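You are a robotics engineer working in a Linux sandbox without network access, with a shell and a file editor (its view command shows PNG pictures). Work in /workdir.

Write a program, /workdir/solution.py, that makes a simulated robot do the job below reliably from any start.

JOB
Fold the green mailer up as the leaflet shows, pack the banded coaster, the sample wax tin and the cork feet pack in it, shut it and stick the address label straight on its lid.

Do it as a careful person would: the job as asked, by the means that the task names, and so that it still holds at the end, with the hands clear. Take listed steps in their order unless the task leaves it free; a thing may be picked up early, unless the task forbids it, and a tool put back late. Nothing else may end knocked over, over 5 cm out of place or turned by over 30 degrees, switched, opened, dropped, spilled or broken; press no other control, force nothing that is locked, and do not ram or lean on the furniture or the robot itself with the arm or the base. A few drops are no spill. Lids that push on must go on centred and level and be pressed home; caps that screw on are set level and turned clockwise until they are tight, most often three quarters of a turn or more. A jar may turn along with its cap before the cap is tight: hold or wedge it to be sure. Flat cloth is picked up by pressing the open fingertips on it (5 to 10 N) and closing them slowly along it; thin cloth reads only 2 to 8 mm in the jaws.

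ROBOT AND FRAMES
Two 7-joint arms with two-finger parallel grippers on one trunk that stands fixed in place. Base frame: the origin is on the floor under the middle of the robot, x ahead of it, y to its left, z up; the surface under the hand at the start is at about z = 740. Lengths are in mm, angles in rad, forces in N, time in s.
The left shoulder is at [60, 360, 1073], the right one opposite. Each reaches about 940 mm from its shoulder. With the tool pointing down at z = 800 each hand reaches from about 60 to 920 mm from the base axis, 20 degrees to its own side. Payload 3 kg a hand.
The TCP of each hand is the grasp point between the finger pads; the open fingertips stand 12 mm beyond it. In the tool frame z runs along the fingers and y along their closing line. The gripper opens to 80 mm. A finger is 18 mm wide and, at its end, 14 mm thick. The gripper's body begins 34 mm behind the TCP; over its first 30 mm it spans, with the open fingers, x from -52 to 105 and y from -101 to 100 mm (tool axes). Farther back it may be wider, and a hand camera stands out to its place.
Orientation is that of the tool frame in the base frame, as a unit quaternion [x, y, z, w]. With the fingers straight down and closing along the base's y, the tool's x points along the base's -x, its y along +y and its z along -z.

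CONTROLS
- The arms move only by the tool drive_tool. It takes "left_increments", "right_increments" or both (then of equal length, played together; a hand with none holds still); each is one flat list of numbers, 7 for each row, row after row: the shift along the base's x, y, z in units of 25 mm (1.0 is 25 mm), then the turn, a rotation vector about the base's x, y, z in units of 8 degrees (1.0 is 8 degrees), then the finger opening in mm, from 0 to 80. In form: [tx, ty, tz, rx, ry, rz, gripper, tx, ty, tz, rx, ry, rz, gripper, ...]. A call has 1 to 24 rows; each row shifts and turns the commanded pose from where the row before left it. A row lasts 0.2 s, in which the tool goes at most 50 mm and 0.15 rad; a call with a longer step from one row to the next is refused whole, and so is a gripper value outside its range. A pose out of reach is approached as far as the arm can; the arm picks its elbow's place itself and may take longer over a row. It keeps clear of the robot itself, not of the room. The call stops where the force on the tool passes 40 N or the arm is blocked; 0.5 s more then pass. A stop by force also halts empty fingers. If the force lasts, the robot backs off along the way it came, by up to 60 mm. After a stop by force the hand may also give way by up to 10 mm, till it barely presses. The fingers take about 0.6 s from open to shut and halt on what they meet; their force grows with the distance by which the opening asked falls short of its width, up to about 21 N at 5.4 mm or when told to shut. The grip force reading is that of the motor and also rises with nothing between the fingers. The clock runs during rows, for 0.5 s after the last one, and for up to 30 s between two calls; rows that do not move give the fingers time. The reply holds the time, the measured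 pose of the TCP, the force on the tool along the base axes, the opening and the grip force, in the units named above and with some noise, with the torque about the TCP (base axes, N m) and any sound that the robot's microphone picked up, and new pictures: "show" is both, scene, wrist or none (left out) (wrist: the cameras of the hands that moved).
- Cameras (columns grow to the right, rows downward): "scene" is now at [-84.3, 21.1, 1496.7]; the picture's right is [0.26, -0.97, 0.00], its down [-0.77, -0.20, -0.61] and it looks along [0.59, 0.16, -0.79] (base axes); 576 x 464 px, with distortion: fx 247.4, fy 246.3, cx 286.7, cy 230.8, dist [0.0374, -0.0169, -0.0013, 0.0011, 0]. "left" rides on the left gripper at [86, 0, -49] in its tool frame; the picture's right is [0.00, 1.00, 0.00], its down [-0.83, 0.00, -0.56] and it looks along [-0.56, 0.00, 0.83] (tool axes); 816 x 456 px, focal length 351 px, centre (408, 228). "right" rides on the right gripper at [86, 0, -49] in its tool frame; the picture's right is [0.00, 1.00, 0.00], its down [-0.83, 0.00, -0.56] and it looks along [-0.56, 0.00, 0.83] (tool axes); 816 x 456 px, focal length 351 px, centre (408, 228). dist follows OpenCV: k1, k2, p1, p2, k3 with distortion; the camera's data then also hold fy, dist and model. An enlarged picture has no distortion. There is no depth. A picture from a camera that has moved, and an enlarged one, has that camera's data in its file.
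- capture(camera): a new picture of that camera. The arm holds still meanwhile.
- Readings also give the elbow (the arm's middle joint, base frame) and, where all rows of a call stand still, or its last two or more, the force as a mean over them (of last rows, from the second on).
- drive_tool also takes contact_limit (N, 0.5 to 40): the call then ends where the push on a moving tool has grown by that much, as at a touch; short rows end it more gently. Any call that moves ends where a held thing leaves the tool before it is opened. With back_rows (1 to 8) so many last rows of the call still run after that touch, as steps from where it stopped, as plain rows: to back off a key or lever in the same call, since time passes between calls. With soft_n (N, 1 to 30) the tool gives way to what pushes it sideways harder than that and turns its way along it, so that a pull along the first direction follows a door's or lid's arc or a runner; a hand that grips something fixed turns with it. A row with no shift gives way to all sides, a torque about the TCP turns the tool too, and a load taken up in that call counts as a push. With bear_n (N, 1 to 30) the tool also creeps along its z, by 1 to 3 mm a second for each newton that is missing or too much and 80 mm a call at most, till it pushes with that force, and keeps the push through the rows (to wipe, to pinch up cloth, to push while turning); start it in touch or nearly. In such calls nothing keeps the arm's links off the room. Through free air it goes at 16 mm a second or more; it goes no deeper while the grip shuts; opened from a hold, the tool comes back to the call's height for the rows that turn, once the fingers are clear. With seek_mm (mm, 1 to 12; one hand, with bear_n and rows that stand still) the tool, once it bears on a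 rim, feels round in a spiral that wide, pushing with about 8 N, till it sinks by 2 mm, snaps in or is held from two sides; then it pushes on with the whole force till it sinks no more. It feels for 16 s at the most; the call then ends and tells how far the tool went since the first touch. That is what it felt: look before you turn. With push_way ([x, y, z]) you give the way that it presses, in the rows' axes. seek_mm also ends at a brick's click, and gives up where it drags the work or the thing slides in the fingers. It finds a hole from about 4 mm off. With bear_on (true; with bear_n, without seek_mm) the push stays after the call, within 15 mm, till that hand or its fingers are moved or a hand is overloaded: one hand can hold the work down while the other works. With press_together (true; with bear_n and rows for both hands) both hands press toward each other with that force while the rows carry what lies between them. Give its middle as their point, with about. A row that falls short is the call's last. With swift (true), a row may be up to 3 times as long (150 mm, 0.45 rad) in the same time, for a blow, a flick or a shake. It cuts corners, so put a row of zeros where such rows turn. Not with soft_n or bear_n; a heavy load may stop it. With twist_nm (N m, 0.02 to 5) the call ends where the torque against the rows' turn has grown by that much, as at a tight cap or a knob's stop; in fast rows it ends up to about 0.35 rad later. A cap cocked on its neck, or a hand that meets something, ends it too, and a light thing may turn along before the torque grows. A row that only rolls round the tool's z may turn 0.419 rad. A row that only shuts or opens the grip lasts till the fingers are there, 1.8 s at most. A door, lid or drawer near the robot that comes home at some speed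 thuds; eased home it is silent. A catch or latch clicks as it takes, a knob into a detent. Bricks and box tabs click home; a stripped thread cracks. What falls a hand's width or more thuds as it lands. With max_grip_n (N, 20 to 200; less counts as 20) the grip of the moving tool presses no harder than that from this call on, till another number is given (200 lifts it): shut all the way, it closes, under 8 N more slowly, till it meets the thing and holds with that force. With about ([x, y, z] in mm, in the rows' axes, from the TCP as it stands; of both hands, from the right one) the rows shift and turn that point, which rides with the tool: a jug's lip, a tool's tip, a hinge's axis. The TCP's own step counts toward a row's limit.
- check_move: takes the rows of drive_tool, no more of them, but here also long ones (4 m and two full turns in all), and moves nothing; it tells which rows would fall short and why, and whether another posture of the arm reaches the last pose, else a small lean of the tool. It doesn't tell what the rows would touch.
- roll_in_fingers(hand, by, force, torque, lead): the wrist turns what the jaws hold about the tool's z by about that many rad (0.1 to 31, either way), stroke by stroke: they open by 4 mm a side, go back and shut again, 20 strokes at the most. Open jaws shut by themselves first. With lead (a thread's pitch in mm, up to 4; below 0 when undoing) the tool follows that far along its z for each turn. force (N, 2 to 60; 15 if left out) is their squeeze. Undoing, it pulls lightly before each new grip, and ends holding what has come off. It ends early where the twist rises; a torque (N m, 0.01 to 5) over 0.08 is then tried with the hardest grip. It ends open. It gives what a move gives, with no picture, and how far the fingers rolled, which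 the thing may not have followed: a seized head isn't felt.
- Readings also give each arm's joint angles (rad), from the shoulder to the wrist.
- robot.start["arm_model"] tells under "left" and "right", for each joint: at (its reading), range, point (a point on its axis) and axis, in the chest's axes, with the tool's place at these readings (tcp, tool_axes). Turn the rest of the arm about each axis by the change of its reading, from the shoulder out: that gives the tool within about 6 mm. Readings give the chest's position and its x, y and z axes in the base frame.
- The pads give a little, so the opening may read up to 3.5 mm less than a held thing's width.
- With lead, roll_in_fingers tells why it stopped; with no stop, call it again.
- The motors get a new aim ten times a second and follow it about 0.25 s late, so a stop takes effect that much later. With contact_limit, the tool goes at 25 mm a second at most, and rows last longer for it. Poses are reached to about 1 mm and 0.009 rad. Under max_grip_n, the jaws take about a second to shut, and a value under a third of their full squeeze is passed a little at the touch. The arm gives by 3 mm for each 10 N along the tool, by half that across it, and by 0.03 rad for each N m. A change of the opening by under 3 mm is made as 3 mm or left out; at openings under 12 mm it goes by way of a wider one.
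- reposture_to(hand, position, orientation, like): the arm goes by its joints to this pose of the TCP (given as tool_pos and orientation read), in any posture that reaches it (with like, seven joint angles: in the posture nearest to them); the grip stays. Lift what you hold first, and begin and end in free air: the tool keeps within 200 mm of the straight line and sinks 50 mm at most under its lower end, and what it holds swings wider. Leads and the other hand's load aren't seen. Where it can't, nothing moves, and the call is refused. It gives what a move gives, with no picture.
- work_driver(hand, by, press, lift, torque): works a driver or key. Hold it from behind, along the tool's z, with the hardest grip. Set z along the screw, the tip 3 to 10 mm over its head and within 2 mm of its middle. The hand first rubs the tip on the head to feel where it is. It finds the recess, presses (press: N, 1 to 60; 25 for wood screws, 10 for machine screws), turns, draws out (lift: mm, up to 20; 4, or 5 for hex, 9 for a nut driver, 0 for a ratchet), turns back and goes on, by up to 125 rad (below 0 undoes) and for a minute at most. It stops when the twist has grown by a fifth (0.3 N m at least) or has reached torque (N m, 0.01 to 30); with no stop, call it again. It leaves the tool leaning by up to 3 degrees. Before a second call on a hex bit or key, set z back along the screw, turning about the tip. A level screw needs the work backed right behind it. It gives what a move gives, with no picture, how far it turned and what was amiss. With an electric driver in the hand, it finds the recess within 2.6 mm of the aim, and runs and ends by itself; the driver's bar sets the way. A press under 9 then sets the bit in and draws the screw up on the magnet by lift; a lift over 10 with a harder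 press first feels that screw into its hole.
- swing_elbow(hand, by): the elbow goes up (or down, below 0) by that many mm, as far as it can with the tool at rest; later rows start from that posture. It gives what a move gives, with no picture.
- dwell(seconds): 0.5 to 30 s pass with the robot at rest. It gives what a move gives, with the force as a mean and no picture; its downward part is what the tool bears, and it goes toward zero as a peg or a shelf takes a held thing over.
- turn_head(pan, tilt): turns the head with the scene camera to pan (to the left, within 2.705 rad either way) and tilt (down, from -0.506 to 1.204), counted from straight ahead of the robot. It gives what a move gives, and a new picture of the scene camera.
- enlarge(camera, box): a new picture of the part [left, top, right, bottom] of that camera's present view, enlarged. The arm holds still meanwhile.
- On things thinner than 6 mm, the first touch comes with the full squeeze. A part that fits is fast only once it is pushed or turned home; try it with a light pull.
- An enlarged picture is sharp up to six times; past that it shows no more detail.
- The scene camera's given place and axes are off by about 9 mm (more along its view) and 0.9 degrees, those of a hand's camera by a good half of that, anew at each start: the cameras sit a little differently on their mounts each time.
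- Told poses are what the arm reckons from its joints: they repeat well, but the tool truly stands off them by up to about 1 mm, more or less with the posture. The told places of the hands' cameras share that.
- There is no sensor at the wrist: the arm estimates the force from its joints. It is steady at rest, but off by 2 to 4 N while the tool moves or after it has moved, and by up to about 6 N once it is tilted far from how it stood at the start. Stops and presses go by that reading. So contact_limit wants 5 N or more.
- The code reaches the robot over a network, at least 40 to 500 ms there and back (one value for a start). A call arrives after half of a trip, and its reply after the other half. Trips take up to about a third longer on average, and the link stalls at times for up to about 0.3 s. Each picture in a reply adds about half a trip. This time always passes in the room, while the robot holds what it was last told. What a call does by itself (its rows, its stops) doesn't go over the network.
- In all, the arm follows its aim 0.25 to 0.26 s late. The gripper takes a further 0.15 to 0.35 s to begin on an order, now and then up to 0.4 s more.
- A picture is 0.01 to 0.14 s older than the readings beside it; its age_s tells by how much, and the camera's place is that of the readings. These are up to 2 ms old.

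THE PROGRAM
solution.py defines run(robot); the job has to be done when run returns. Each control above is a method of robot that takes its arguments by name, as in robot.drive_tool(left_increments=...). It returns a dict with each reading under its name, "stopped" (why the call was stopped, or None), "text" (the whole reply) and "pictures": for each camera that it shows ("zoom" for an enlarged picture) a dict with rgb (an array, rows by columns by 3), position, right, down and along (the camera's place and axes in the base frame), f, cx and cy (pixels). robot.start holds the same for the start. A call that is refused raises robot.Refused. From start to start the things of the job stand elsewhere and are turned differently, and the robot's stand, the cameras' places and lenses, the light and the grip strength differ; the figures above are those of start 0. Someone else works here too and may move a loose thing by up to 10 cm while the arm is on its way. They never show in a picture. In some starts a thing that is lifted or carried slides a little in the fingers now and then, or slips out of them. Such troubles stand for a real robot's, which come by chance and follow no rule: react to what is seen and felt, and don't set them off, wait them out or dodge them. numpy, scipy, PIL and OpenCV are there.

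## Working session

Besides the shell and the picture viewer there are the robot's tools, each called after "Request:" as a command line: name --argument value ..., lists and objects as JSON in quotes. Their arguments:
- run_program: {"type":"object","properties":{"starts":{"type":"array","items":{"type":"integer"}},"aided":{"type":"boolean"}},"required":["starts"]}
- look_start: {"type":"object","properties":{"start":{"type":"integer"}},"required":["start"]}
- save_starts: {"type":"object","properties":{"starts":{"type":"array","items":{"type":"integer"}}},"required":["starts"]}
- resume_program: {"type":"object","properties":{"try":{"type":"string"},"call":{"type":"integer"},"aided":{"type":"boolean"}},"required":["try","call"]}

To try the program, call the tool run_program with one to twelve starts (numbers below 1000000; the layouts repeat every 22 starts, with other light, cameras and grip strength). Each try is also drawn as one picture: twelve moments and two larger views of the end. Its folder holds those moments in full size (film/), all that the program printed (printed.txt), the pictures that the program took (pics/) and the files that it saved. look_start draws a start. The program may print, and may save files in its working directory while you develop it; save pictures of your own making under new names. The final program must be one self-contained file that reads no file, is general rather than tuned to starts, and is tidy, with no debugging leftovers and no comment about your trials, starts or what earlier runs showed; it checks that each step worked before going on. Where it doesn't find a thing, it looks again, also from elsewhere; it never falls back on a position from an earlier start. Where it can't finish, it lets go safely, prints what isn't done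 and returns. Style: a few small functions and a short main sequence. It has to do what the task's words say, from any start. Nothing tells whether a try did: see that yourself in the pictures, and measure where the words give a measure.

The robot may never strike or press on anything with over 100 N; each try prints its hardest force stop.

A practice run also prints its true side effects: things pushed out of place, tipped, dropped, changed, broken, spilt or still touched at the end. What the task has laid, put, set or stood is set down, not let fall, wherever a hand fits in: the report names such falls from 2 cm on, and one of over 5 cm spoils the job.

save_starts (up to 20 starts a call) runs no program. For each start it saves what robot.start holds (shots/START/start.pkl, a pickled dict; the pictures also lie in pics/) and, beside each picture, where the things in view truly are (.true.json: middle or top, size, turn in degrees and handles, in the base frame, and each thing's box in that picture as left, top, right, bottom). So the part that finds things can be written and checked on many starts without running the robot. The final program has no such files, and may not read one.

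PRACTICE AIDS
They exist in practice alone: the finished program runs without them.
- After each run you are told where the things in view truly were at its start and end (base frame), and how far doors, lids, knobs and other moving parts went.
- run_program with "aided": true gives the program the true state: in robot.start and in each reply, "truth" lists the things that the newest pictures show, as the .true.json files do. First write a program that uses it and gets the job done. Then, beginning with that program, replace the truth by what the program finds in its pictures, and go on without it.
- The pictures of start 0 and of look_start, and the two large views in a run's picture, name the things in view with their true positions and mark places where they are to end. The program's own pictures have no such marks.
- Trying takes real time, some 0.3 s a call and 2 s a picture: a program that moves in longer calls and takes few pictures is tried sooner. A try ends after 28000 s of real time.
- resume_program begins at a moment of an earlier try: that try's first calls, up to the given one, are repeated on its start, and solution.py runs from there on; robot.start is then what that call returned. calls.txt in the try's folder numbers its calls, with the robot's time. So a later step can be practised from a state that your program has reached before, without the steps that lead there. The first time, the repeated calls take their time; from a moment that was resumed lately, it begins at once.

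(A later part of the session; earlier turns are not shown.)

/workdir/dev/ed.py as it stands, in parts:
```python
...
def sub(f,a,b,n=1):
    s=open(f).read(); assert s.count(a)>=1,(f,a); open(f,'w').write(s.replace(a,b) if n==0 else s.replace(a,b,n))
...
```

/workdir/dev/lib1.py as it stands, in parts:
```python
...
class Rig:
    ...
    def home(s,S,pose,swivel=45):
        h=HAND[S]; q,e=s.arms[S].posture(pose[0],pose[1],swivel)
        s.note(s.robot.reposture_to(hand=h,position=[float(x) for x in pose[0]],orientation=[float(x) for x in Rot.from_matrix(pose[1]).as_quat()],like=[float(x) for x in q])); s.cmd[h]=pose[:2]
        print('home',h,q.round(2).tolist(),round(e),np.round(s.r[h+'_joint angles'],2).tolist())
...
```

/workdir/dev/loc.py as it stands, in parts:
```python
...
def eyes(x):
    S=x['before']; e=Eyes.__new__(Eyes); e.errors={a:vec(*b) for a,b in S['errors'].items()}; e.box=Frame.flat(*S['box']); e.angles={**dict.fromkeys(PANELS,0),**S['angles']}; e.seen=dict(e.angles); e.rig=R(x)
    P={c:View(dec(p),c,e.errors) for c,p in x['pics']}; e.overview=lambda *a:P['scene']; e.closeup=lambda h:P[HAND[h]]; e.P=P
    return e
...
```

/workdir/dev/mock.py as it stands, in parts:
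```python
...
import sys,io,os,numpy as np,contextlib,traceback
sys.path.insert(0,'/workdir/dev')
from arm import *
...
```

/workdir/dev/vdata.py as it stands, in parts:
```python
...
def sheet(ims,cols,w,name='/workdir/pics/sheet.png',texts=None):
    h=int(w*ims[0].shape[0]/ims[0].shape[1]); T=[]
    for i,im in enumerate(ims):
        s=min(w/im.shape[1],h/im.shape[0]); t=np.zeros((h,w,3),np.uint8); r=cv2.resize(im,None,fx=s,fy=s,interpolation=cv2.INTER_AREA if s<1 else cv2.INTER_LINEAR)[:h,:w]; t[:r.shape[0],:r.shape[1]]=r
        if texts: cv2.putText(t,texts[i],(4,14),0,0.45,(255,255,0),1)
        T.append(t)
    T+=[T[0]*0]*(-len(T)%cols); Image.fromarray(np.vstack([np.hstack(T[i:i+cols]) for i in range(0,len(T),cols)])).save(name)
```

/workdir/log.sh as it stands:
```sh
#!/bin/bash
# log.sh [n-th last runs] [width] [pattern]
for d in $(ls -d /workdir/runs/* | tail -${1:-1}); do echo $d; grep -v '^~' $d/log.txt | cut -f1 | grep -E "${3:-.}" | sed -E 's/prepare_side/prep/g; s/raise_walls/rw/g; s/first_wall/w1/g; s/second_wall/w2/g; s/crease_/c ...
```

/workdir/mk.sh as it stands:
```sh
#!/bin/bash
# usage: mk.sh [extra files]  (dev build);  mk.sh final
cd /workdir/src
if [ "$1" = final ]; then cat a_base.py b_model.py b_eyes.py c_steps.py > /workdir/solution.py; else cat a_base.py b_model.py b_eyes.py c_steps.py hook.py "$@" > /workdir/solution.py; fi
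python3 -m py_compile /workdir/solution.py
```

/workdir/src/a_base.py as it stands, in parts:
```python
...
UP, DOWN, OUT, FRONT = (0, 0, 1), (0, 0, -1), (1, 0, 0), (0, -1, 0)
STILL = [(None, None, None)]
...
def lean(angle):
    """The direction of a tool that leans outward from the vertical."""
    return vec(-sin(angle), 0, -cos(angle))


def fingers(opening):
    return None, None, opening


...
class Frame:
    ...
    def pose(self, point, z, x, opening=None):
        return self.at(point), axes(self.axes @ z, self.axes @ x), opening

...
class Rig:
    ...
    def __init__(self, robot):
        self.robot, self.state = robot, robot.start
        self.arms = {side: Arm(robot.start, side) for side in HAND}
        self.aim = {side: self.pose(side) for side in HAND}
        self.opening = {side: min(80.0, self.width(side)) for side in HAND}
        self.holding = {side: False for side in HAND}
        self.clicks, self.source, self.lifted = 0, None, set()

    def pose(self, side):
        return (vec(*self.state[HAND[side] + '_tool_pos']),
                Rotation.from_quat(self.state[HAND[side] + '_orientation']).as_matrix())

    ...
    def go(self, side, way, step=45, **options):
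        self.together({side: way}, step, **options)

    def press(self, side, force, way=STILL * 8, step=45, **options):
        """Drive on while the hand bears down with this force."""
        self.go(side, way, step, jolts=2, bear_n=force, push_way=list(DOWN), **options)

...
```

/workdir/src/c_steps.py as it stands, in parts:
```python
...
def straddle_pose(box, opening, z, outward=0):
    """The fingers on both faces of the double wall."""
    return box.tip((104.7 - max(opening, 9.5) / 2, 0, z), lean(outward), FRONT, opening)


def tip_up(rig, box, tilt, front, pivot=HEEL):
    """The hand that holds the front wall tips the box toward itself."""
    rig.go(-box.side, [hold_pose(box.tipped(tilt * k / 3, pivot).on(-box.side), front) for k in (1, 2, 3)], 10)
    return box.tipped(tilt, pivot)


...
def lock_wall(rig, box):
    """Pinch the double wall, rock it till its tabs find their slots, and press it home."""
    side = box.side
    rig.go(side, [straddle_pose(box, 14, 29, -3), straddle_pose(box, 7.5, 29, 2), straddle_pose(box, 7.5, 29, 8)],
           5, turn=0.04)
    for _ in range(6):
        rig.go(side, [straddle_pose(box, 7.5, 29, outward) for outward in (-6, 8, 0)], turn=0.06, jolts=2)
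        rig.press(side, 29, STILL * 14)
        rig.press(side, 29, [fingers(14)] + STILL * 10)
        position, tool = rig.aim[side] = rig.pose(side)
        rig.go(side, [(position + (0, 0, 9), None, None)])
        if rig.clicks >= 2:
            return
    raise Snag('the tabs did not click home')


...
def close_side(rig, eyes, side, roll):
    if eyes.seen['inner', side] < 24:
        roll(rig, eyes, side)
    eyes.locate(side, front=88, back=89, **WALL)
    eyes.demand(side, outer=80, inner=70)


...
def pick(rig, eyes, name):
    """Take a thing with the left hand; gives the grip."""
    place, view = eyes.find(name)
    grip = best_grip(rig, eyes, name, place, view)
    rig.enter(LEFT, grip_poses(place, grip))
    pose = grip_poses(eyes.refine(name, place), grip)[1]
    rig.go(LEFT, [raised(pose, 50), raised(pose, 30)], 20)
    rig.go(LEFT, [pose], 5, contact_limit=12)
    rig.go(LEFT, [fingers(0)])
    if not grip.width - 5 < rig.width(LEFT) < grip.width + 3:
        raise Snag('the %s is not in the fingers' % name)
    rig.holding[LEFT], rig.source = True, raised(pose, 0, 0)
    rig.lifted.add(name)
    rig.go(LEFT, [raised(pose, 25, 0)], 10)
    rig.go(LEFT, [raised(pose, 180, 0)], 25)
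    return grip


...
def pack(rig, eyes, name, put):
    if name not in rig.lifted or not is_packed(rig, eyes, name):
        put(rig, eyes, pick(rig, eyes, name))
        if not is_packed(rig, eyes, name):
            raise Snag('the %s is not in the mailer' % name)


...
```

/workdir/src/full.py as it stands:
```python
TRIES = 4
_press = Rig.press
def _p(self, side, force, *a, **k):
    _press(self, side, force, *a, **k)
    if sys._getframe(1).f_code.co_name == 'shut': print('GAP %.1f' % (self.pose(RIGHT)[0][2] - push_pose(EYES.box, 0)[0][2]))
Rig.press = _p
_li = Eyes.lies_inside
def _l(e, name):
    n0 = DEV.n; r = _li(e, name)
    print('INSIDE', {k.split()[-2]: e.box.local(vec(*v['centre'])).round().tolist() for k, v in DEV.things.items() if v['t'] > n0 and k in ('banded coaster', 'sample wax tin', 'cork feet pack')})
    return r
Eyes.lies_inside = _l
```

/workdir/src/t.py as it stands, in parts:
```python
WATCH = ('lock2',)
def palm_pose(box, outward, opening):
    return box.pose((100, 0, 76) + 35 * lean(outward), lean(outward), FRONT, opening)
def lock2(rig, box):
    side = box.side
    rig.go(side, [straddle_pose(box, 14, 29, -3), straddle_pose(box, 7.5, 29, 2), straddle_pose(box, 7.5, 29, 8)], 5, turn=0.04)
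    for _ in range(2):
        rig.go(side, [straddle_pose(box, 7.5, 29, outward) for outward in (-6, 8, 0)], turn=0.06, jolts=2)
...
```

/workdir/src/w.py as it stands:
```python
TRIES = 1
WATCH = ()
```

```bash
cd /workdir; cp -r src src_bak6; cat dev/ed.py; cat > /tmp/e1.py <<'EOF'
import sys; sys.path.insert(0,'/workdir/dev')
from ed import *
sub('c_steps.py', '''def tip_up(rig''', '''def palm_pose(box, outward, opening):
    """The same, with the hand tilted about its palm, which rests on the wall's top."""
    return box.pose((100, 0, 76) + 35 * lean(outward), lean(outward), FRONT, opening)


def tip_up(rig''')
sub('c_steps.py', '''    for _ in range(6):
        rig.go(side, [straddle_pose(box, 7.5, 29, outward) for outward in (-6, 8, 0)], turn=0.06, jolts=2)
        rig.press(side, 29, STILL * 14)
        rig.press(side, 29, [fingers(14)] + STILL * 10)
''', '''    rig.begun.add(side)
    for force in (21, 21, 18, 24, 21):
        rig.go(side, [straddle_pose(box, 7.5, 29, outward) for outward in (-6, 8, 0)], turn=0.06, jolts=2)
        rig.press(side, 29, STILL * 14)
        rig.press(side, 29, [fingers(14)] + STILL * 10)
        if rig.clicks < 2:
            rig.press(side, force, STILL * 5 + [fingers(10.5)] + STILL * 6)
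            rig.press(side, force, [palm_pose(box, -8.5, 10.5)], turn=0.005)
            rig.press(side, 29, STILL * 5 + [palm_pose(box, 0, 14)] + STILL * 6, turn=0.02)
''')
sub('c_steps.py', '''"""Pinch the double wall, rock it till its tabs find their slots, and press it home."""''', '''"""Pinch the double wall and press on it; ease its tabs along the floor till they click into their slots."""''')
sub('c_steps.py', "    if eyes.seen['inner', side] < 24:", "    if side not in rig.begun and eyes.seen['inner', side] < 24:")
sub('c_steps.py', "rig.lifted.add(name)", "rig.begun.add(name)")
sub('c_steps.py', "name not in rig.lifted", "name not in rig.begun")
sub('a_base.py', "self.source, self.lifted", "self.source, self.begun")
EOF
python3 /tmp/e1.py; grep -n lifted src/*.py; ./mk.sh w.py full.py
```

```text
import os; os.chdir('/workdir/src')
def sub(f,a,b,n=1):
    s=open(f).read(); assert s.count(a)>=1,(f,a); open(f,'w').write(s.replace(a,b) if n==0 else s.replace(a,b,n))
def span(f,a,b,new):
    s=open(f).read(); i=s.index(a); j=s.index(b,i); open(f,'w').write(s[:i]+new+s[j:])
```

Request:
run_program --starts '[176,177,178,179,180,181]' --aided true

```text
start 176: the program ran to its end; ended at 1109 s after 553 calls; force stops 0; side effects: none; picture: runs/145_start176/film.png
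truly, at the start (base frame, mm): green mailer middle [469.0, 180.0, 741.0], turned -64.0 degrees; banded coaster middle [320.0, 432.0, 791.0], turned -90.0 degrees; green mailer inside top [473.0, 182.0, 743.0], turned -64.0 degrees; sample wax tin middle [639.0, 539.0, 748.0], turned -21.0 degrees; cork feet pack middle [426.0, 489.0, 748.0], turned -139.0 degrees; address label middle [408.0, -210.0, 815.0], turned -100.0 degrees; green mailer right front ear middle [440.0, 22.0, 741.0], turned to -0.0 degrees (shut 90.0, open 0.0); green mailer right outer wall middle [530.0, 57.0, 741.0], turned to 0.0 degrees (shut 90.0, open 0.0); green mailer right wall top middle [546.0, 24.0, 741.0], turned to 0.0 degrees (shut 90.0, open 0.0); green mailer right inner wall middle [562.0, -9.0, 741.0], turned to 0.0 degrees (shut 90.0, open 0.0); green mailer front wall middle [382.0, 137.0, 741.0], turned to 0.0 degrees (shut 90.0, open 0.0); green mailer right back ear middle [612.0, 107.0, 741.0], turned to 0.0 degrees (shut 90.0, open 0.0); green mailer back wall middle [557.0, 223.0, 741.0], turned to -0.0 degrees (shut 90.0, open 0.0); label feeder middle [434.0, -215.0, 777.0], turned -100.0 degrees; coaster stand middle [320.0, 432.0, 748.0], turned -54.0 degrees; green mailer right lid wing middle [695.0, 161.0, 741.0], turned to 0.0 degrees (shut 90.0, open 0.0)
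truly, at the end (base frame, mm): green mailer middle [487.0, 95.0, 741.0], turned -94.0 degrees; address label middle [486.0, 95.0, 808.0], turned -95.0 degrees; coaster stand middle [320.0, 432.0, 748.0], turned -54.0 degrees
truly, parts that move: green mailer right front ear turns from 90 (shut) to 0 (open) degrees: -0 at the start, -0 to 149.1 on the way, 89.6 at the end; green mailer right outer wall turns from 90 (shut) to 0 (open) degrees: 0 at the start, -1.1 to 90.4 on the way, 89.6 at the end; green mailer right wall top turns from 90 (shut) to 0 (open) degrees: 0 at the start, 0 to 95.8 on the way, 88.9 at the end; green mailer right inner wall turns from 90 (shut) to 0 (open) degrees: 0 at the start, 0 to 107.9 on the way, 90.5 at the end; green mailer front wall turns from 90 (shut) to 0 (open) degrees: 0 at the start, -23.8 to 121.1 on the way, 89.4 at the end; green mailer right back ear turns from 90 (shut) to 0 (open) degrees: 0 at the start, 0 to 154.4 on the way, 89.6 at the end; green mailer back wall turns from 90 (shut) to 0 (open) degrees: -0 at the start, -0 to 136 on the way, 90.7 at the end; green mailer right lid wing turns from 90 (shut) to 0 (open) degrees: 0 at the start, -1.4 to 147 on the way, 89.1 at the end

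start 177: the program ran to its end; ended at 923 s after 463 calls; force stops 0; side effects: none; picture: runs/145_start177/film.png
truly, at the start (base frame, mm): green mailer middle [410.0, 85.0, 741.0], turned -99.0 degrees; banded coaster middle [322.0, 318.0, 791.0], turned -90.0 degrees; green mailer inside top [414.0, 84.0, 743.0], turned -99.0 degrees; sample wax tin middle [341.0, 425.0, 748.0], turned -175.0 degrees; cork feet pack middle [503.0, 432.0, 748.0], turned 126.0 degrees; address label middle [426.0, -325.0, 815.0], turned -77.0 degrees; green mailer lid middle [601.0, 55.0, 741.0], turned to -0.0 degrees (shut 90.0, open 0.0); green mailer right lid wing middle [584.0, -61.0, 741.0], turned to 0.0 degrees (shut 90.0, open 0.0); green mailer tuck flap middle [693.0, 40.0, 741.0], turned to -0.0 degrees (shut 90.0, open 0.0); green mailer back wall middle [507.0, 70.0, 741.0], turned to -0.0 degrees (shut 90.0, open 0.0); green mailer right back ear middle [485.0, -57.0, 741.0], turned to 0.0 degrees (shut 90.0, open 0.0); green mailer left lid wing middle [620.0, 170.0, 741.0], turned to 0.0 degrees (shut 90.0, open 0.0); coaster stand middle [322.0, 318.0, 748.0], turned -80.0 degrees; green mailer left inner wall middle [443.0, 292.0, 741.0], turned to 0.0 degrees (shut 90.0, open 0.0); green mailer left back ear middle [525.0, 197.0, 741.0], turned to 0.0 degrees (shut 90.0, open 0.0); green mailer right outer wall middle [389.0, -50.0, 741.0], turned to 0.0 degrees (shut 90.0, open 0.0)
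truly, at the end (base frame, mm): green mailer middle [521.0, 64.0, 741.0], turned -87.0 degrees; address label middle [519.0, 63.0, 808.0], turned -86.0 degrees; small gauge middle [457.0, 748.0, 768.0], turned -90.0 degrees; label feeder middle [451.0, -319.0, 777.0], turned -77.0 degrees; coaster stand middle [322.0, 318.0, 748.0], turned -80.0 degrees
truly, parts that move: green mailer lid turns from 90 (shut) to 0 (open) degrees: -0 at the start, -9.5 to 91.5 on the way, 91.5 at the end; green mailer right lid wing turns from 90 (shut) to 0 (open) degrees: 0 at the start, -1.4 to 154.6 on the way, 90.1 at the end; green mailer tuck flap turns from 90 (shut) to 0 (open) degrees: -0 at the start, -0 to 128.5 on the way, 88.1 at the end; green mailer back wall turns from 90 (shut) to 0 (open) degrees: -0 at the start, -0 to 137.5 on the way, 90.6 at the end; green mailer right back ear turns from 90 (shut) to 0 (open) degrees: 0 at the start, 0 to 155.5 on the way, 89.6 at the end; green mailer left lid wing turns from 90 (shut) to 0 (open) degrees: 0 at the start, -1.4 to 152.3 on the way, 89.1 at the end; green mailer left inner wall turns from 90 (shut) to 0 (open) degrees: 0 at the start, 0 to 100.9 on the way, 89.2 at the end; green mailer left back ear turns from 90 (shut) to 0 (open) degrees: 0 at the start, 0 to 155.2 on the way, 89.6 at the end

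start 178: the program ran to its end; ended at 995 s after 465 calls; force stops 1, the hardest at 40 N; side effects: none; picture: runs/145_start178/film.png
truly, at the start (base frame, mm): green mailer middle [491.0, 54.0, 741.0], turned -98.0 degrees; banded coaster middle [525.0, 348.0, 791.0], turned -90.0 degrees; green mailer inside top [495.0, 53.0, 743.0], turned -98.0 degrees; sample wax tin middle [662.0, 256.0, 748.0], turned -100.0 degrees; cork feet pack middle [572.0, 501.0, 748.0], turned 42.0 degrees; address label middle [445.0, -299.0, 815.0], turned -97.0 degrees; green mailer right outer wall middle [471.0, -82.0, 741.0], turned to 0.0 degrees (shut 90.0, open 0.0); green mailer right wall top middle [466.0, -118.0, 741.0], turned to 0.0 degrees (shut 90.0, open 0.0); green mailer right back ear middle [568.0, -87.0, 741.0], turned to 0.0 degrees (shut 90.0, open 0.0); green mailer right inner wall middle [461.0, -154.0, 741.0], turned to 0.0 degrees (shut 90.0, open 0.0); coaster stand middle [525.0, 348.0, 748.0], turned -113.0 degrees; green mailer left inner wall middle [520.0, 262.0, 741.0], turned to 0.0 degrees (shut 90.0, open 0.0); label feeder middle [471.0, -302.0, 777.0], turned -97.0 degrees; green mailer right front ear middle [377.0, -60.0, 741.0], turned to -0.0 degrees (shut 90.0, open 0.0); green mailer left wall top middle [515.0, 226.0, 741.0], turned to 0.0 degrees (shut 90.0, open 0.0); green mailer right lid wing middle [667.0, -89.0, 741.0], turned to 0.0 degrees (shut 90.0, open 0.0)
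truly, at the end (base frame, mm): green mailer middle [508.0, 11.0, 741.0], turned -90.0 degrees; address label middle [511.0, 11.0, 808.0], turned -90.0 degrees; rod pad middle [397.0, 750.0, 759.0], turned -90.0 degrees
truly, parts that move: green mailer right outer wall turns from 90 (shut) to 0 (open) degrees: 0 at the start, -0.8 to 90.4 on the way, 89.6 at the end; green mailer right wall top turns from 90 (shut) to 0 (open) degrees: 0 at the start, 0 to 93.6 on the way, 88 at the end; green mailer right back ear turns from 90 (shut) to 0 (open) degrees: 0 at the start, 0 to 154.6 on the way, 89.6 at the end; green mailer right inner wall turns from 90 (shut) to 0 (open) degrees: 0 at the start, 0 to 109.7 on the way, 91.4 at the end; green mailer left inner wall turns from 90 (shut) to 0 (open) degrees: 0 at the start, 0 to 106.6 on the way, 90.6 at the end; green mailer right front ear turns from 90 (shut) to 0 (open) degrees: -0 at the start, -0 to 148.5 on the way, 89.6 at the end; green mailer left wall top turns from 90 (shut) to 0 (open) degrees: 0 at the start, 0 to 98.4 on the way, 88.8 at the end; green mailer right lid wing turns from 90 (shut) to 0 (open) degrees: 0 at the start, -1.4 to 153.4 on the way, 89.6 at the end

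start 179: the program ran to its end; ended at 1184 s after 507 calls; force stops 1, the hardest at 40 N; side effects: none; picture: runs/145_start179/film.png
truly, at the start (base frame, mm): green mailer middle [497.0, -46.0, 741.0], turned -65.0 degrees; banded coaster middle [435.0, 243.0, 791.0], turned -90.0 degrees; green mailer inside top [500.0, -44.0, 743.0], turned -65.0 degrees; sample wax tin middle [462.0, 342.0, 748.0], turned -66.0 degrees; cork feet pack middle [631.0, 312.0, 748.0], turned -113.0 degrees; address label middle [555.0, -417.0, 815.0], turned -112.0 degrees; coaster stand middle [435.0, 243.0, 748.0], turned -110.0 degrees; green mailer right outer wall middle [555.0, -170.0, 741.0], turned to 0.0 degrees (shut 90.0, open 0.0); green mailer right wall top middle [571.0, -203.0, 741.0], turned to 0.0 degrees (shut 90.0, open 0.0); green mailer right inner wall middle [587.0, -236.0, 741.0], turned to 0.0 degrees (shut 90.0, open 0.0); green mailer right back ear middle [639.0, -121.0, 741.0], turned to 0.0 degrees (shut 90.0, open 0.0); green mailer left inner wall middle [407.0, 144.0, 741.0], turned to 0.0 degrees (shut 90.0, open 0.0); green mailer right front ear middle [465.0, -204.0, 741.0], turned to -0.0 degrees (shut 90.0, open 0.0); green mailer left back ear middle [529.0, 111.0, 741.0], turned to 0.0 degrees (shut 90.0, open 0.0); green mailer left lid wing middle [622.0, 143.0, 741.0], turned to 0.0 degrees (shut 90.0, open 0.0); green mailer left wall top middle [422.0, 111.0, 741.0], turned to 0.0 degrees (shut 90.0, open 0.0)
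truly, at the end (base frame, mm): green mailer middle [469.0, -96.0, 741.0], turned -77.0 degrees; address label middle [473.0, -97.0, 808.0], turned -77.0 degrees; rod pad middle [397.0, 650.0, 759.0], turned -90.0 degrees; small gauge middle [557.0, 648.0, 768.0], turned -90.0 degrees; nut board middle [487.0, 708.0, 750.0], turned -90.0 degrees; label feeder middle [583.0, -429.0, 777.0], turned -112.0 degrees
truly, parts that move: green mailer right outer wall turns from 90 (shut) to 0 (open) degrees: 0 at the start, -1.6 to 90.4 on the way, 89.6 at the end; green mailer right wall top turns from 90 (shut) to 0 (open) degrees: 0 at the start, 0 to 94.9 on the way, 90.8 at the end; green mailer right inner wall turns from 90 (shut) to 0 (open) degrees: 0 at the start, 0 to 129 on the way, 88.6 at the end; green mailer right back ear turns from 90 (shut) to 0 (open) degrees: 0 at the start, 0 to 155.9 on the way, 89.6 at the end; green mailer left inner wall turns from 90 (shut) to 0 (open) degrees: 0 at the start, -0.1 to 108 on the way, 90.2 at the end; green mailer right front ear turns from 90 (shut) to 0 (open) degrees: -0 at the start, -0 to 147 on the way, 89.6 at the end; green mailer left back ear turns from 90 (shut) to 0 (open) degrees: 0 at the start, 0 to 154.5 on the way, 89.6 at the end; green mailer left lid wing turns from 90 (shut) to 0 (open) degrees: 0 at the start, -1.5 to 153.7 on the way, 90.1 at the end

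start 180: the program ran to its end; ended at 993 s after 496 calls; force stops 1, the hardest at 40 N; side effects: none; picture: runs/145_start180/film.png
truly, at the start (base frame, mm): green mailer middle [387.0, 52.0, 741.0], turned -81.0 degrees; banded coaster middle [392.0, 387.0, 791.0], turned -90.0 degrees; green mailer inside top [391.0, 52.0, 743.0], turned -81.0 degrees; sample wax tin middle [553.0, 413.0, 748.0], turned 11.0 degrees; cork feet pack middle [515.0, 297.0, 748.0], turned 0.0 degrees; address label middle [443.0, -344.0, 815.0], turned -120.0 degrees; green mailer right back ear middle [503.0, -60.0, 741.0], turned to 0.0 degrees (shut 90.0, open 0.0); green mailer right lid wing middle [598.0, -33.0, 741.0], turned to 0.0 degrees (shut 90.0, open 0.0); green mailer right wall top middle [415.0, -120.0, 741.0], turned to 0.0 degrees (shut 90.0, open 0.0); green mailer right inner wall middle [421.0, -156.0, 741.0], turned to 0.0 degrees (shut 90.0, open 0.0); green mailer right outer wall middle [409.0, -83.0, 741.0], turned to 0.0 degrees (shut 90.0, open 0.0); coaster stand middle [392.0, 387.0, 748.0], turned -64.0 degrees; mailer leaflet middle [673.0, -351.0, 873.0], turned -88.0 degrees; green mailer back wall middle [484.0, 67.0, 741.0], turned to -0.0 degrees (shut 90.0, open 0.0); green mailer lid middle [578.0, 83.0, 741.0], turned to -0.0 degrees (shut 90.0, open 0.0); label feeder middle [466.0, -357.0, 777.0], turned -120.0 degrees
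truly, at the end (base frame, mm): green mailer middle [501.0, 26.0, 741.0], turned -93.0 degrees; address label middle [499.0, 26.0, 808.0], turned -92.0 degrees; small gauge middle [457.0, 748.0, 768.0], turned -90.0 degrees; coaster stand middle [392.0, 387.0, 748.0], turned -64.0 degrees; label feeder middle [466.0, -358.0, 777.0], turned -120.0 degrees
truly, parts that move: green mailer right back ear turns from 90 (shut) to 0 (open) degrees: 0 at the start, 0 to 155.4 on the way, 89.5 at the end; green mailer right lid wing turns from 90 (shut) to 0 (open) degrees: 0 at the start, -1.4 to 151.1 on the way, 89.1 at the end; green mailer right wall top turns from 90 (shut) to 0 (open) degrees: 0 at the start, 0 to 94.5 on the way, 88.5 at the end; green mailer right inner wall turns from 90 (shut) to 0 (open) degrees: 0 at the start, 0 to 109.2 on the way, 90.9 at the end; green mailer right outer wall turns from 90 (shut) to 0 (open) degrees: 0 at the start, -2.4 to 90.4 on the way, 89.6 at the end; green mailer back wall turns from 90 (shut) to 0 (open) degrees: -0 at the start, -0 to 137.4 on the way, 90.7 at the end; green mailer lid turns from 90 (shut) to 0 (open) degrees: -0 at the start, -9.6 to 91.5 on the way, 91.5 at the end; green mailer right front ear turns from 90 (shut) to 0 (open) degrees: -0 at the start, -0 to 148.5 on the way, 89.6 at the end

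start 181: the program ran to its end; ended at 866 s after 464 calls; force stops 1, the hardest at 40 N; side effects: none; picture: runs/145_start181/film.png
truly, at the start (base frame, mm): green mailer middle [527.0, -107.0, 741.0], turned -69.0 degrees; banded coaster middle [553.0, 321.0, 791.0], turned -90.0 degrees; green mailer inside top [531.0, -106.0, 743.0], turned -69.0 degrees; sample wax tin middle [553.0, 146.0, 748.0], turned 117.0 degrees; cork feet pack middle [635.0, 195.0, 748.0], turned -90.0 degrees; address label middle [499.0, -471.0, 815.0], turned -102.0 degrees; coaster stand middle [553.0, 321.0, 748.0], turned -91.0 degrees; green mailer right inner wall middle [604.0, -303.0, 741.0], turned to 0.0 degrees (shut 90.0, open 0.0); green mailer right wall top middle [591.0, -269.0, 741.0], turned to 0.0 degrees (shut 90.0, open 0.0); label feeder middle [525.0, -476.0, 777.0], turned -102.0 degrees; green mailer right outer wall middle [578.0, -235.0, 741.0], turned to 0.0 degrees (shut 90.0, open 0.0); green mailer left inner wall middle [450.0, 88.0, 741.0], turned to 0.0 degrees (shut 90.0, open 0.0); green mailer right front ear middle [485.0, -262.0, 741.0], turned to -0.0 degrees (shut 90.0, open 0.0); mailer leaflet middle [782.0, -448.0, 873.0], turned -90.0 degrees; green mailer left wall top middle [464.0, 55.0, 741.0], turned to 0.0 degrees (shut 90.0, open 0.0); green mailer left back ear middle [570.0, 48.0, 741.0], turned to 0.0 degrees (shut 90.0, open 0.0)
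truly, at the end (base frame, mm): green mailer middle [486.0, -48.0, 741.0], turned -89.0 degrees; address label middle [487.0, -48.0, 808.0], turned -89.0 degrees; rod pad middle [397.0, 650.0, 759.0], turned -90.0 degrees; label feeder middle [525.0, -477.0, 777.0], turned -101.0 degrees; small gauge middle [557.0, 648.0, 768.0], turned -90.0 degrees; nut board middle [487.0, 708.0, 750.0], turned -90.0 degrees
truly, parts that move: green mailer right inner wall turns from 90 (shut) to 0 (open) degrees: 0 at the start, 0 to 130.2 on the way, 88.5 at the end; green mailer right wall top turns from 90 (shut) to 0 (open) degrees: 0 at the start, 0 to 94.9 on the way, 90.9 at the end; green mailer right outer wall turns from 90 (shut) to 0 (open) degrees: 0 at the start, -1.5 to 90.4 on the way, 89.6 at the end; green mailer left inner wall turns from 90 (shut) to 0 (open) degrees: 0 at the start, 0 to 106.6 on the way, 89.9 at the end; green mailer right front ear turns from 90 (shut) to 0 (open) degrees: -0 at the start, -0 to 151.1 on the way, 89.6 at the end; green mailer left wall top turns from 90 (shut) to 0 (open) degrees: 0 at the start, 0 to 98.4 on the way, 89.4 at the end; green mailer left back ear turns from 90 (shut) to 0 (open) degrees: 0 at the start, 0 to 153.3 on the way, 89.6 at the end; green mailer right back ear turns from 90 (shut) to 0 (open) degrees: 0 at the start, 0 to 155.4 on the way, 89.6 at the end
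```

```bash
cd /workdir; ./log.sh 6 170 'SNAG|Trouble|Not done|END|GAP|label_on_lid|heard|REFUSED' | grep -v "heard: click, click'\]$" | grep -v 'label_on_lid None'; for d in $(ls -d runs/* | tail -6); do grep -c 'close_side/first_wall:11' $d/log.txt; grep -c 'close_side/second_wall:12' $d/log.txt; done | xargs
```

```text
/workdir/runs/145_start176
SNAG 241 the outer is not folded far enough | BW=88 FW=87.1 LBE=86.1 LFE=85.5 LIW=9.7 LOW=56.3 LWT=10.5 RFE=89.5 RIW=89 ROW=89.6 | [472, 72, 755] -99.0 1 L [-3  4  3] 0.0
Trouble: the outer is not folded far enough
SNAG 273 the outer is not folded far enough | BW=88.3 FW=87.5 LBE=87 LFE=86 RBE=89.6 RFE=89.5 RIW=89.1 ROW=89.6 RWT=90.3 | [472, 71, 742] -99.0 0 L [-2  2  2] 0.0 R [0 1 
Trouble: the outer is not folded far enough
REFUSED pack/put_coaster:14 reposture_to it found no way there; nothing moved [2.31, -1.27, -1.08, 2.25, -1.43, 1.55, 1.55]
REFUSED pack/put_coaster:14 reposture_to it found no way there; nothing moved [-0.83, 1.27, 2.06, 2.25, -1.43, 1.55, 1.55]
REFUSED pack/put_coaster:14 reposture_to it found no way there; nothing moved [2.19, -1.05, -1.1, 2.26, -1.29, 1.34, 1.52]
REFUSED pack/put_coaster:14 reposture_to it found no way there; nothing moved [-0.96, 1.05, 2.04, 2.26, -1.29, 1.34, 1.52]
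REFUSED pack/put_coaster:14 reposture_to it found no way there; nothing moved [2.44, -1.48, -1.02, 2.25, -1.58, 1.77, 1.57]
SNAG 348 the tin is not in the fingers | LIW=89.1 LOW=89.6 LWT=90.3 | [470, 73, 741] -90.0 0 L [0 2 2] 0.0 R [ 0  2 -1] 35.5
Trouble: the tin is not in the fingers
#365 NOTE pack/put_flat:10 ['heard: thud', 'stopped (left hand): the held thing left the tool; the commanded pose is now the measured one']
SNAG 366 a move was stopped: stopped (left hand): the held thing left the tool; the commanded pose is now the measured one | BW=89.3 LIW=89.1 LOW=89.6 LWT=90.3 | [470, 73
Trouble: a move was stopped: stopped (left hand): the held thing left the tool; the commanded pose is now the measured one
GAP -4.4
@522 stick_label label_on_lid [ 0.  -2.3  0.5] score [0.85]
@546 smooth_label label_on_lid [ 0.  -2.3  0.5] score [0.85]
END t=1108 calls=548
/workdir/runs/145_start177
REFUSED pack/put_flat:10 reposture_to it found no way there; nothing moved [2.35, -1.02, -1.24, 2.11, -1.04, 1.42, 1.41]
REFUSED pack/put_flat:10 reposture_to it found no way there; nothing moved [-0.79, 1.02, 1.9, 2.11, -1.04, 1.42, 1.41]
REFUSED pack/put_flat:10 reposture_to it found no way there; nothing moved [2.44, -1.24, -1.19, 2.09, -1.2, 1.61, 1.49]
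GAP -4.1
@434 stick_label label_on_lid [ 2.2 -3.3  0.5] score [0.86]
@458 smooth_label label_on_lid [ 1.5 -4.   0.5] score [0.85]
END t=922 calls=460
/workdir/runs/145_start178
GAP -4.5
@439 stick_label label_on_lid [-0.   2.   0.5] score [0.87]
@463 smooth_label label_on_lid [-0.   2.   0.5] score [0.86]
END t=993 calls=465
/workdir/runs/145_start179
GAP -4.1
SNAG 421 a move was stopped: stopped in row 5 (left hand): the arm was blocked (forearm on something outside); the commanded pose is now the measured one | BW=91 FW=89.3 
Trouble: a move was stopped: stopped in row 5 (left hand): the arm was blocked (forearm on something outside); the commanded pose is now the measured one
SNAG 436 a move was stopped: stopped in row 5 (left hand): the arm was blocked (forearm on something outside); the commanded pose is now the measured one | BW=90.8 FW=89.
Trouble: a move was stopped: stopped in row 5 (left hand): the arm was blocked (forearm on something outside); the commanded pose is now the measured one
SNAG 451 a move was stopped: stopped in row 5 (left hand): the arm was blocked (forearm on something outside); the commanded pose is now the measured one | BW=90.7 FW=89.
Trouble: a move was stopped: stopped in row 5 (left hand): the arm was blocked (forearm on something outside); the commanded pose is now the measured one
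@481 stick_label label_on_lid [ 1.5  3.7 -0.5] score [0.89]
@505 smooth_label label_on_lid [ 0.8  3.  -0.5] score [0.88]
END t=1182 calls=507
/workdir/runs/145_start180
SNAG 59 a move was stopped: stopped in row 2 (left hand): the force on the tool passed its limit at 40 N (the readings are from after the stop); the commanded pose is now
Trouble: a move was stopped: stopped in row 2 (left hand): the force on the tool passed its limit at 40 N (the readings are from after the stop); the commanded pose is no
REFUSED pack/put_coaster:14 reposture_to it found no way there; nothing moved [-0.67, 0.99, 1.88, 1.96, -0.89, 1.43, 1.39]
GAP -4.4
@469 stick_label label_on_lid [ 1.2 -2.5  0.5] score [0.84]
@493 smooth_label label_on_lid [ 1.2 -2.5  0.5] score [0.83]
END t=992 calls=495
/workdir/runs/145_start181
GAP -4.0
@438 stick_label label_on_lid [ 0.3 -0.  -0.5] score [0.84]
@462 smooth_label label_on_lid [ 0.3  0.  -0.5] score [0.84]
END t=865 calls=464
6 6 6 6 6 6 10 6 6 6 11 6
```

```bash
cd /workdir; grep -E "^[#@~]?(2[2-9][0-9]) |^SNAG 2|^STEP [5-7]" runs/145_start176/log.txt | cut -f1 | cut -c1-250 | grep -v '^~2[0-2]' | sed -n 1,60p; ls runs/145_start176 | head -30
```

```text
STEP 5 call 173 t=357 close_side 
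STEP 6 call 217 t=469 close_side 
@223 close_side/second_wall locate at [482.03, 124.66, -98.97] err [ 0.4 -0.2  0. ] mis 0 FW87 BW88 LFE85 LOW=8  
~230 close_side/second_wall:5  L [-1  3  0] 0.0 R [ 1 -1 -2] 2.7 
~231 close_side/second_wall:5  L [-3  2 -1] 0.0 R [1 0 0] 2.7 
~232 close_side/second_wall:5  L [-4  2  2] 0.0 R [ 2  2 -2] 2.7 
~233 close_side/second_wall:5  L [-3  1  4] 0.0 R [ 2  3 -1] 2.7 
~234 close_side/second_wall:5  L [-3  3  3] 0.0 R [ 3  2 -1] 2.7 
~235 close_side/second_wall:5  L [-3  1  4] 0.0 R [4 0 0] 2.7 
~236 close_side/second_wall:5  L [-4  1  3] 0.0 R [ 5 -1  0] 2.7 
~237 close_side/second_wall:5  L [-3  4  3] 0.0 R [4 0 0] 2.7 
@237 close_side/second_wall locate at [474.15, 86.14, -99.79] err [-14.3   0.5  -1.1] mis 663 B=4 FW87 BW=123 LFE85 LBE86 LOW55(71) LWT11(-0) LIW10(-0) RWT=124  
SNAG 241 the outer is not folded far enough | BW=88 FW=87.1 LBE=86.1 LFE=85.5 LIW=9.7 LOW=56.3 LWT=10.5 RFE=89.5 RIW=89 ROW=89.6 | [472, 72, 755] -99.0 1 L [-3  4  3] 0.0 R [4 0 0] 2.7
~243 let_go:10  L [-1  3  0] 13.9 R [-1  1 -1] 2.7 
~244 let_go:11  L [0 1 0] 13.9 R [1 2 0] 2.7 
~245 let_go:10  L [0 1 0] 13.9 R [ 1  3 -1] 16.7 
~246 let_go:11  L [0 1 0] 13.9 R [ 1  3 -1] 16.7 
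~247 let_go:13  L [0 3 1] 13.9 R [ 1  0 -1] 16.7 
~248 let_go:13  L [0 1 2] 13.9 R [ 0  1 -1] 16.7 
@248  locate at [472.3, 72.33, -99.09] err [-0.2 -0.7 -0.1] mis 3 FW=88 BW=87 LOW=28  
~250 close_side/second_wall:2  L [-1  1  1] 13.9 R [1 2 0] 16.7 
~251 close_side/second_wall:2  L [-2  1  2] 13.9 R [ 1  1 -1] 49.6 
@251 close_side/second_wall locate at [473.0, 72.07, -98.89] err [-0.1 -0.   0.1] mis 1 FW87 BW88 LFE86 LOW=27  
~254 close_side/second_wall:2  L [-1  1  2] 13.9 R [1 1 0] 49.6 
~255 close_side/second_wall:2  L [-1  1  2] 13.9 R [1 1 1] 2.7 
@255 close_side/second_wall locate at [472.25, 71.52, -99.26] err [ 0.2  0.1 -0.1] mis 17 FW87 BW88 LFE86 LBE87 LOW=28  
~258 close_side/second_wall:5  L [-1  1  2] 13.9 R [-2  1  0] 2.7 
~259 close_side/second_wall:5  L [-1  2  2] 13.9 R [ 0  0 -1] 2.7 
~260 close_side/second_wall:5  L [0 2 2] 0.0 R [ 0  1 -1] 2.7 
~261 close_side/second_wall:5  L [-2  1  2] 0.0 R [ 2  2 -2] 2.7 
~262 close_side/second_wall:5  L [ 0  1 -1] 0.0 R [ 1  1 -1] 2.7 
~263 close_side/second_wall:5  L [0 1 1] 0.0 R [ 0  1 -1] 2.7 
~264 close_side/second_wall:5  L [0 1 1] 0.0 R [ 0  1 -1] 2.7 
~265 close_side/second_wall:5  L [0 2 2] 0.0 R [ 0 -1 -1] 2.7 
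~266 close_side/second_wall:5  L [-1  2  3] 0.0 R [0 2 0] 2.7 
~267 close_side/second_wall:5  L [-1  2  1] 0.0 R [0 1 1] 2.7 
~268 close_side/second_wall:5  L [-2  3  1] 0.0 R [0 2 1] 2.7 
~269 close_side/second_wall:5  L [-2  2  2] 0.0 R [0 1 1] 2.7 
@269 close_side/second_wall locate at [471.5, 70.96, -99.29] err [-0.1 -0.4  0.1] mis 19 FW88 BW=87 LFE86 LBE87 LOW=30  
SNAG 273 the outer is not folded far enough | BW=88.3 FW=87.5 LBE=87 LFE=86 RBE=89.6 RFE=89.5 RIW=89.1 ROW=89.6 RWT=90.3 | [472, 71, 742] -99.0 0 L [-2  2  2] 0.0 R [0 1 1] 2.7
~275 let_go:10  L [1 2 1] 13.9 R [0 1 1] 2.7 
~276 let_go:11  L [0 1 0] 13.9 R [0 2 0] 2.7 
~277 let_go:10  L [0 1 1] 13.9 R [ 0  1 -1] 16.7 
~278 let_go:11  L [1 2 1] 13.9 R [1 1 1] 16.7 
~279 let_go:13  L [0 3 2] 13.9 R [ 0  2 -1] 16.7 
~280 let_go:13  L [-1  3  1] 13.9 R [0 2 0] 16.7 
@280  locate at [470.87, 71.45, -99.3] err [-0.3 -1.2 -0.3] mis 30 FW=88 BW=87 LOW=31  
~282 close_side/second_wall:2  L [0 2 2] 13.9 R [ 1  1 -1] 16.7 
~283 close_side/second_wall:2  L [0 2 1] 13.9 R [1 1 0] 49.6 
@283 close_side/second_wall locate at [471.57, 71.2, -99.3] err [ 0.  -0.1  0. ] mis 16 FW88 BW88 LOW=30  
~286 close_side/second_wall:2  L [1 2 1] 13.9 R [ 1  1 -2] 49.6 
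~287 close_side/second_wall:2  L [1 2 1] 13.9 R [2 1 0] 2.7 
@287 close_side/second_wall locate at [470.08, 71.41, -99.54] err [-0.1 -0.9 -0.1] mis 26 FW88 BW88 LFE86 LOW=31  
~290 close_side/second_wall:7  L [-2  0  2] 13.9 R [0 2 0] 2.7 
~291 close_side/second_wall:7  L [-1  0  2] 0.0 R [1 1 0] 2.7 
~292 close_side/second_wall:7  L [0 2 0] 0.0 R [2 0 0] 2.7 
~293 close_side/second_wall:7  L [-2  3  1] 0.0 R [ 2  0 -1] 2.7 
@293 close_side/second_wall locate at [470.49, 72.04, -99.52] err [-0.7  0.4 -0. ] mis 37 FW88 BW=87 LOW86(91) LWT5(0) LIW5(0)  
~297 close_side/second_wall:10  L [1 0 4] 52.4 R [-2  1 -2] 2.7 
~298 close_side/second_wall:10  L [2 1 4] 22.8 R [ 0  2 -1] 2.7 
calls.txt
film
film.png
log.txt
pics
printed.txt
solution.py
views.pkl
z01.png
z02.png
z03.png
z04.png
```

```bash
cd /workdir; grep -E "^[~#@](21[0-9]|22[0-9]) " runs/145_start176/log.txt | cut -c1-260; python3 -c "
from PIL import Image
ims=[Image.open('runs/145_start176/z0%d.png'%k) for k in (1,2)]
w,h=ims[0].size; s=Image.new('RGB',(2*w,h))
for i,m in enumerate(ims): s.paste(m,(i*w,0))
s.save('pics/sheet.png'); print(s.size)"
```

```text
~210 close_side/first_wall:11  L [ 1 -1  2] 80.1 R [ 3  1 29] 13.8 	 [1.768, -0.876, -1.632, 2.707, -1.611, 0.871, -0.133] [-0.257, 0.995, 1.011, 2.056, -1.213, 0.86, 1.655]
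~211 close_side/first_wall:11  L [ 2 -1  2] 80.1 R [-1  2 11] 13.8 	 [1.768, -0.876, -1.632, 2.707, -1.611, 0.871, -0.133] [-0.258, 0.993, 1.011, 2.058, -1.204, 0.86, 1.648]
~212 close_side/first_wall:12  L [ 1 -1  2] 80.1 R [ 0  3 -1] 25.8 	 [1.768, -0.876, -1.632, 2.707, -1.611, 0.871, -0.133] [-0.367, 0.885, 1.169, 2.107, -1.063, 0.946, 1.583]
~213 close_side/first_wall:12  L [2 0 2] 80.1 R [ 1  1 -1] 25.8 	 [1.768, -0.876, -1.632, 2.707, -1.611, 0.869, -0.133] [-0.632, 0.695, 1.655, 1.96, -0.71, 1.332, 1.417]
~214 close_side/first_wall:12  L [0 0 1] 80.1 R [0 1 0] 25.8 	 [1.768, -0.874, -1.632, 2.707, -1.611, 0.871, -0.133] [-2.438, 1.347, 2.285, 2.501, -0.853, 1.777, -0.068]
~215 close_side/first_wall:13  L [0 1 1] 80.1 R [1 1 0] 25.8 	 [1.499, -1.051, -0.935, 2.592, -1.026, 1.3, -0.443] [-2.438, 1.346, 2.283, 2.499, -0.853, 1.777, -0.066]
~216 close_side/first_wall:13  L [-1  3  1] 80.1 R [ 0  2 -1] 25.8 	 [0.468, -1.121, -0.798, 2.532, -0.698, 1.567, -0.248] [-2.438, 1.346, 2.283, 2.499, -0.853, 1.777, -0.066]
@216 close_side locate at [482.41, 124.61, -98.78] err [0.3 0.5 0.2] mis 7 FW=88 BW=87 LOW=8  
~218 close_side/second_wall:2  L [-1  2  1] 80.1 R [0 1 0] 25.8 	 [0.468, -1.119, -0.796, 2.532, -0.698, 1.569, -0.248] [-0.52, 0.742, 1.71, 2.002, -0.81, 1.351, 0.044]
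~219 close_side/second_wall:2  L [-1  2  1] 80.1 R [ 0  2 -1] 49.8 	 [0.468, -1.119, -0.796, 2.532, -0.698, 1.567, -0.248] [-0.272, 0.887, 1.232, 2.143, -1.138, 0.991, 0.215]
@219 close_side/second_wall locate at [482.28, 124.67, -98.92] err [0.3 0.  0.1] mis 0 FW87 BW88 LOW=8  
~222 close_side/second_wall:2  L [-1  2  1] 80.1 R [0 1 0] 49.8 	 [0.468, -1.119, -0.796, 2.532, -0.698, 1.569, -0.248] [-0.173, 0.983, 1.073, 2.1, -1.269, 0.913, 0.269]
~223 close_side/second_wall:2  L [-1  2  1] 80.1 R [0 1 0] 2.7 	 [0.468, -1.119, -0.796, 2.532, -0.698, 1.569, -0.248] [-0.173, 0.983, 1.073, 2.1, -1.269, 0.911, 0.269]
@223 close_side/second_wall locate at [482.03, 124.66, -98.97] err [ 0.4 -0.2  0. ] mis 0 FW87 BW88 LFE85 LOW=8  
~226 close_side/second_wall:5  L [-1  2  1] 80.1 R [ 0  1 -2] 2.7 	 [0.468, -1.119, -0.796, 2.532, -0.698, 1.567, -0.248] [-0.415, 0.983, 1.031, 2.293, -1.77, 0.408, 0.56]
~227 close_side/second_wall:5  L [-1  2  2] 80.1 R [-1 -1 -1] 2.7 	 [1.4, -0.979, -1.178, 2.281, -0.757, 1.386, 0.44] [-0.414, 0.984, 1.03, 2.292, -1.766, 0.408, 0.557]
~228 close_side/second_wall:5  L [0 1 3] 0.0 R [ 0  0 -1] 2.7 	 [1.45, -0.977, -1.421, 2.414, -0.929, 1.162, 0.475] [-0.414, 0.984, 1.03, 2.292, -1.766, 0.408, 0.557]
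~229 close_side/second_wall:5  L [-1  1  2] 0.0 R [ 0 -1 -2] 2.7 	 [1.597, -0.969, -1.693, 2.447, -1.1, 0.972, 0.543] [-0.414, 0.984, 1.03, 2.292, -1.766, 0.408, 0.557]
(1152, 461)
```

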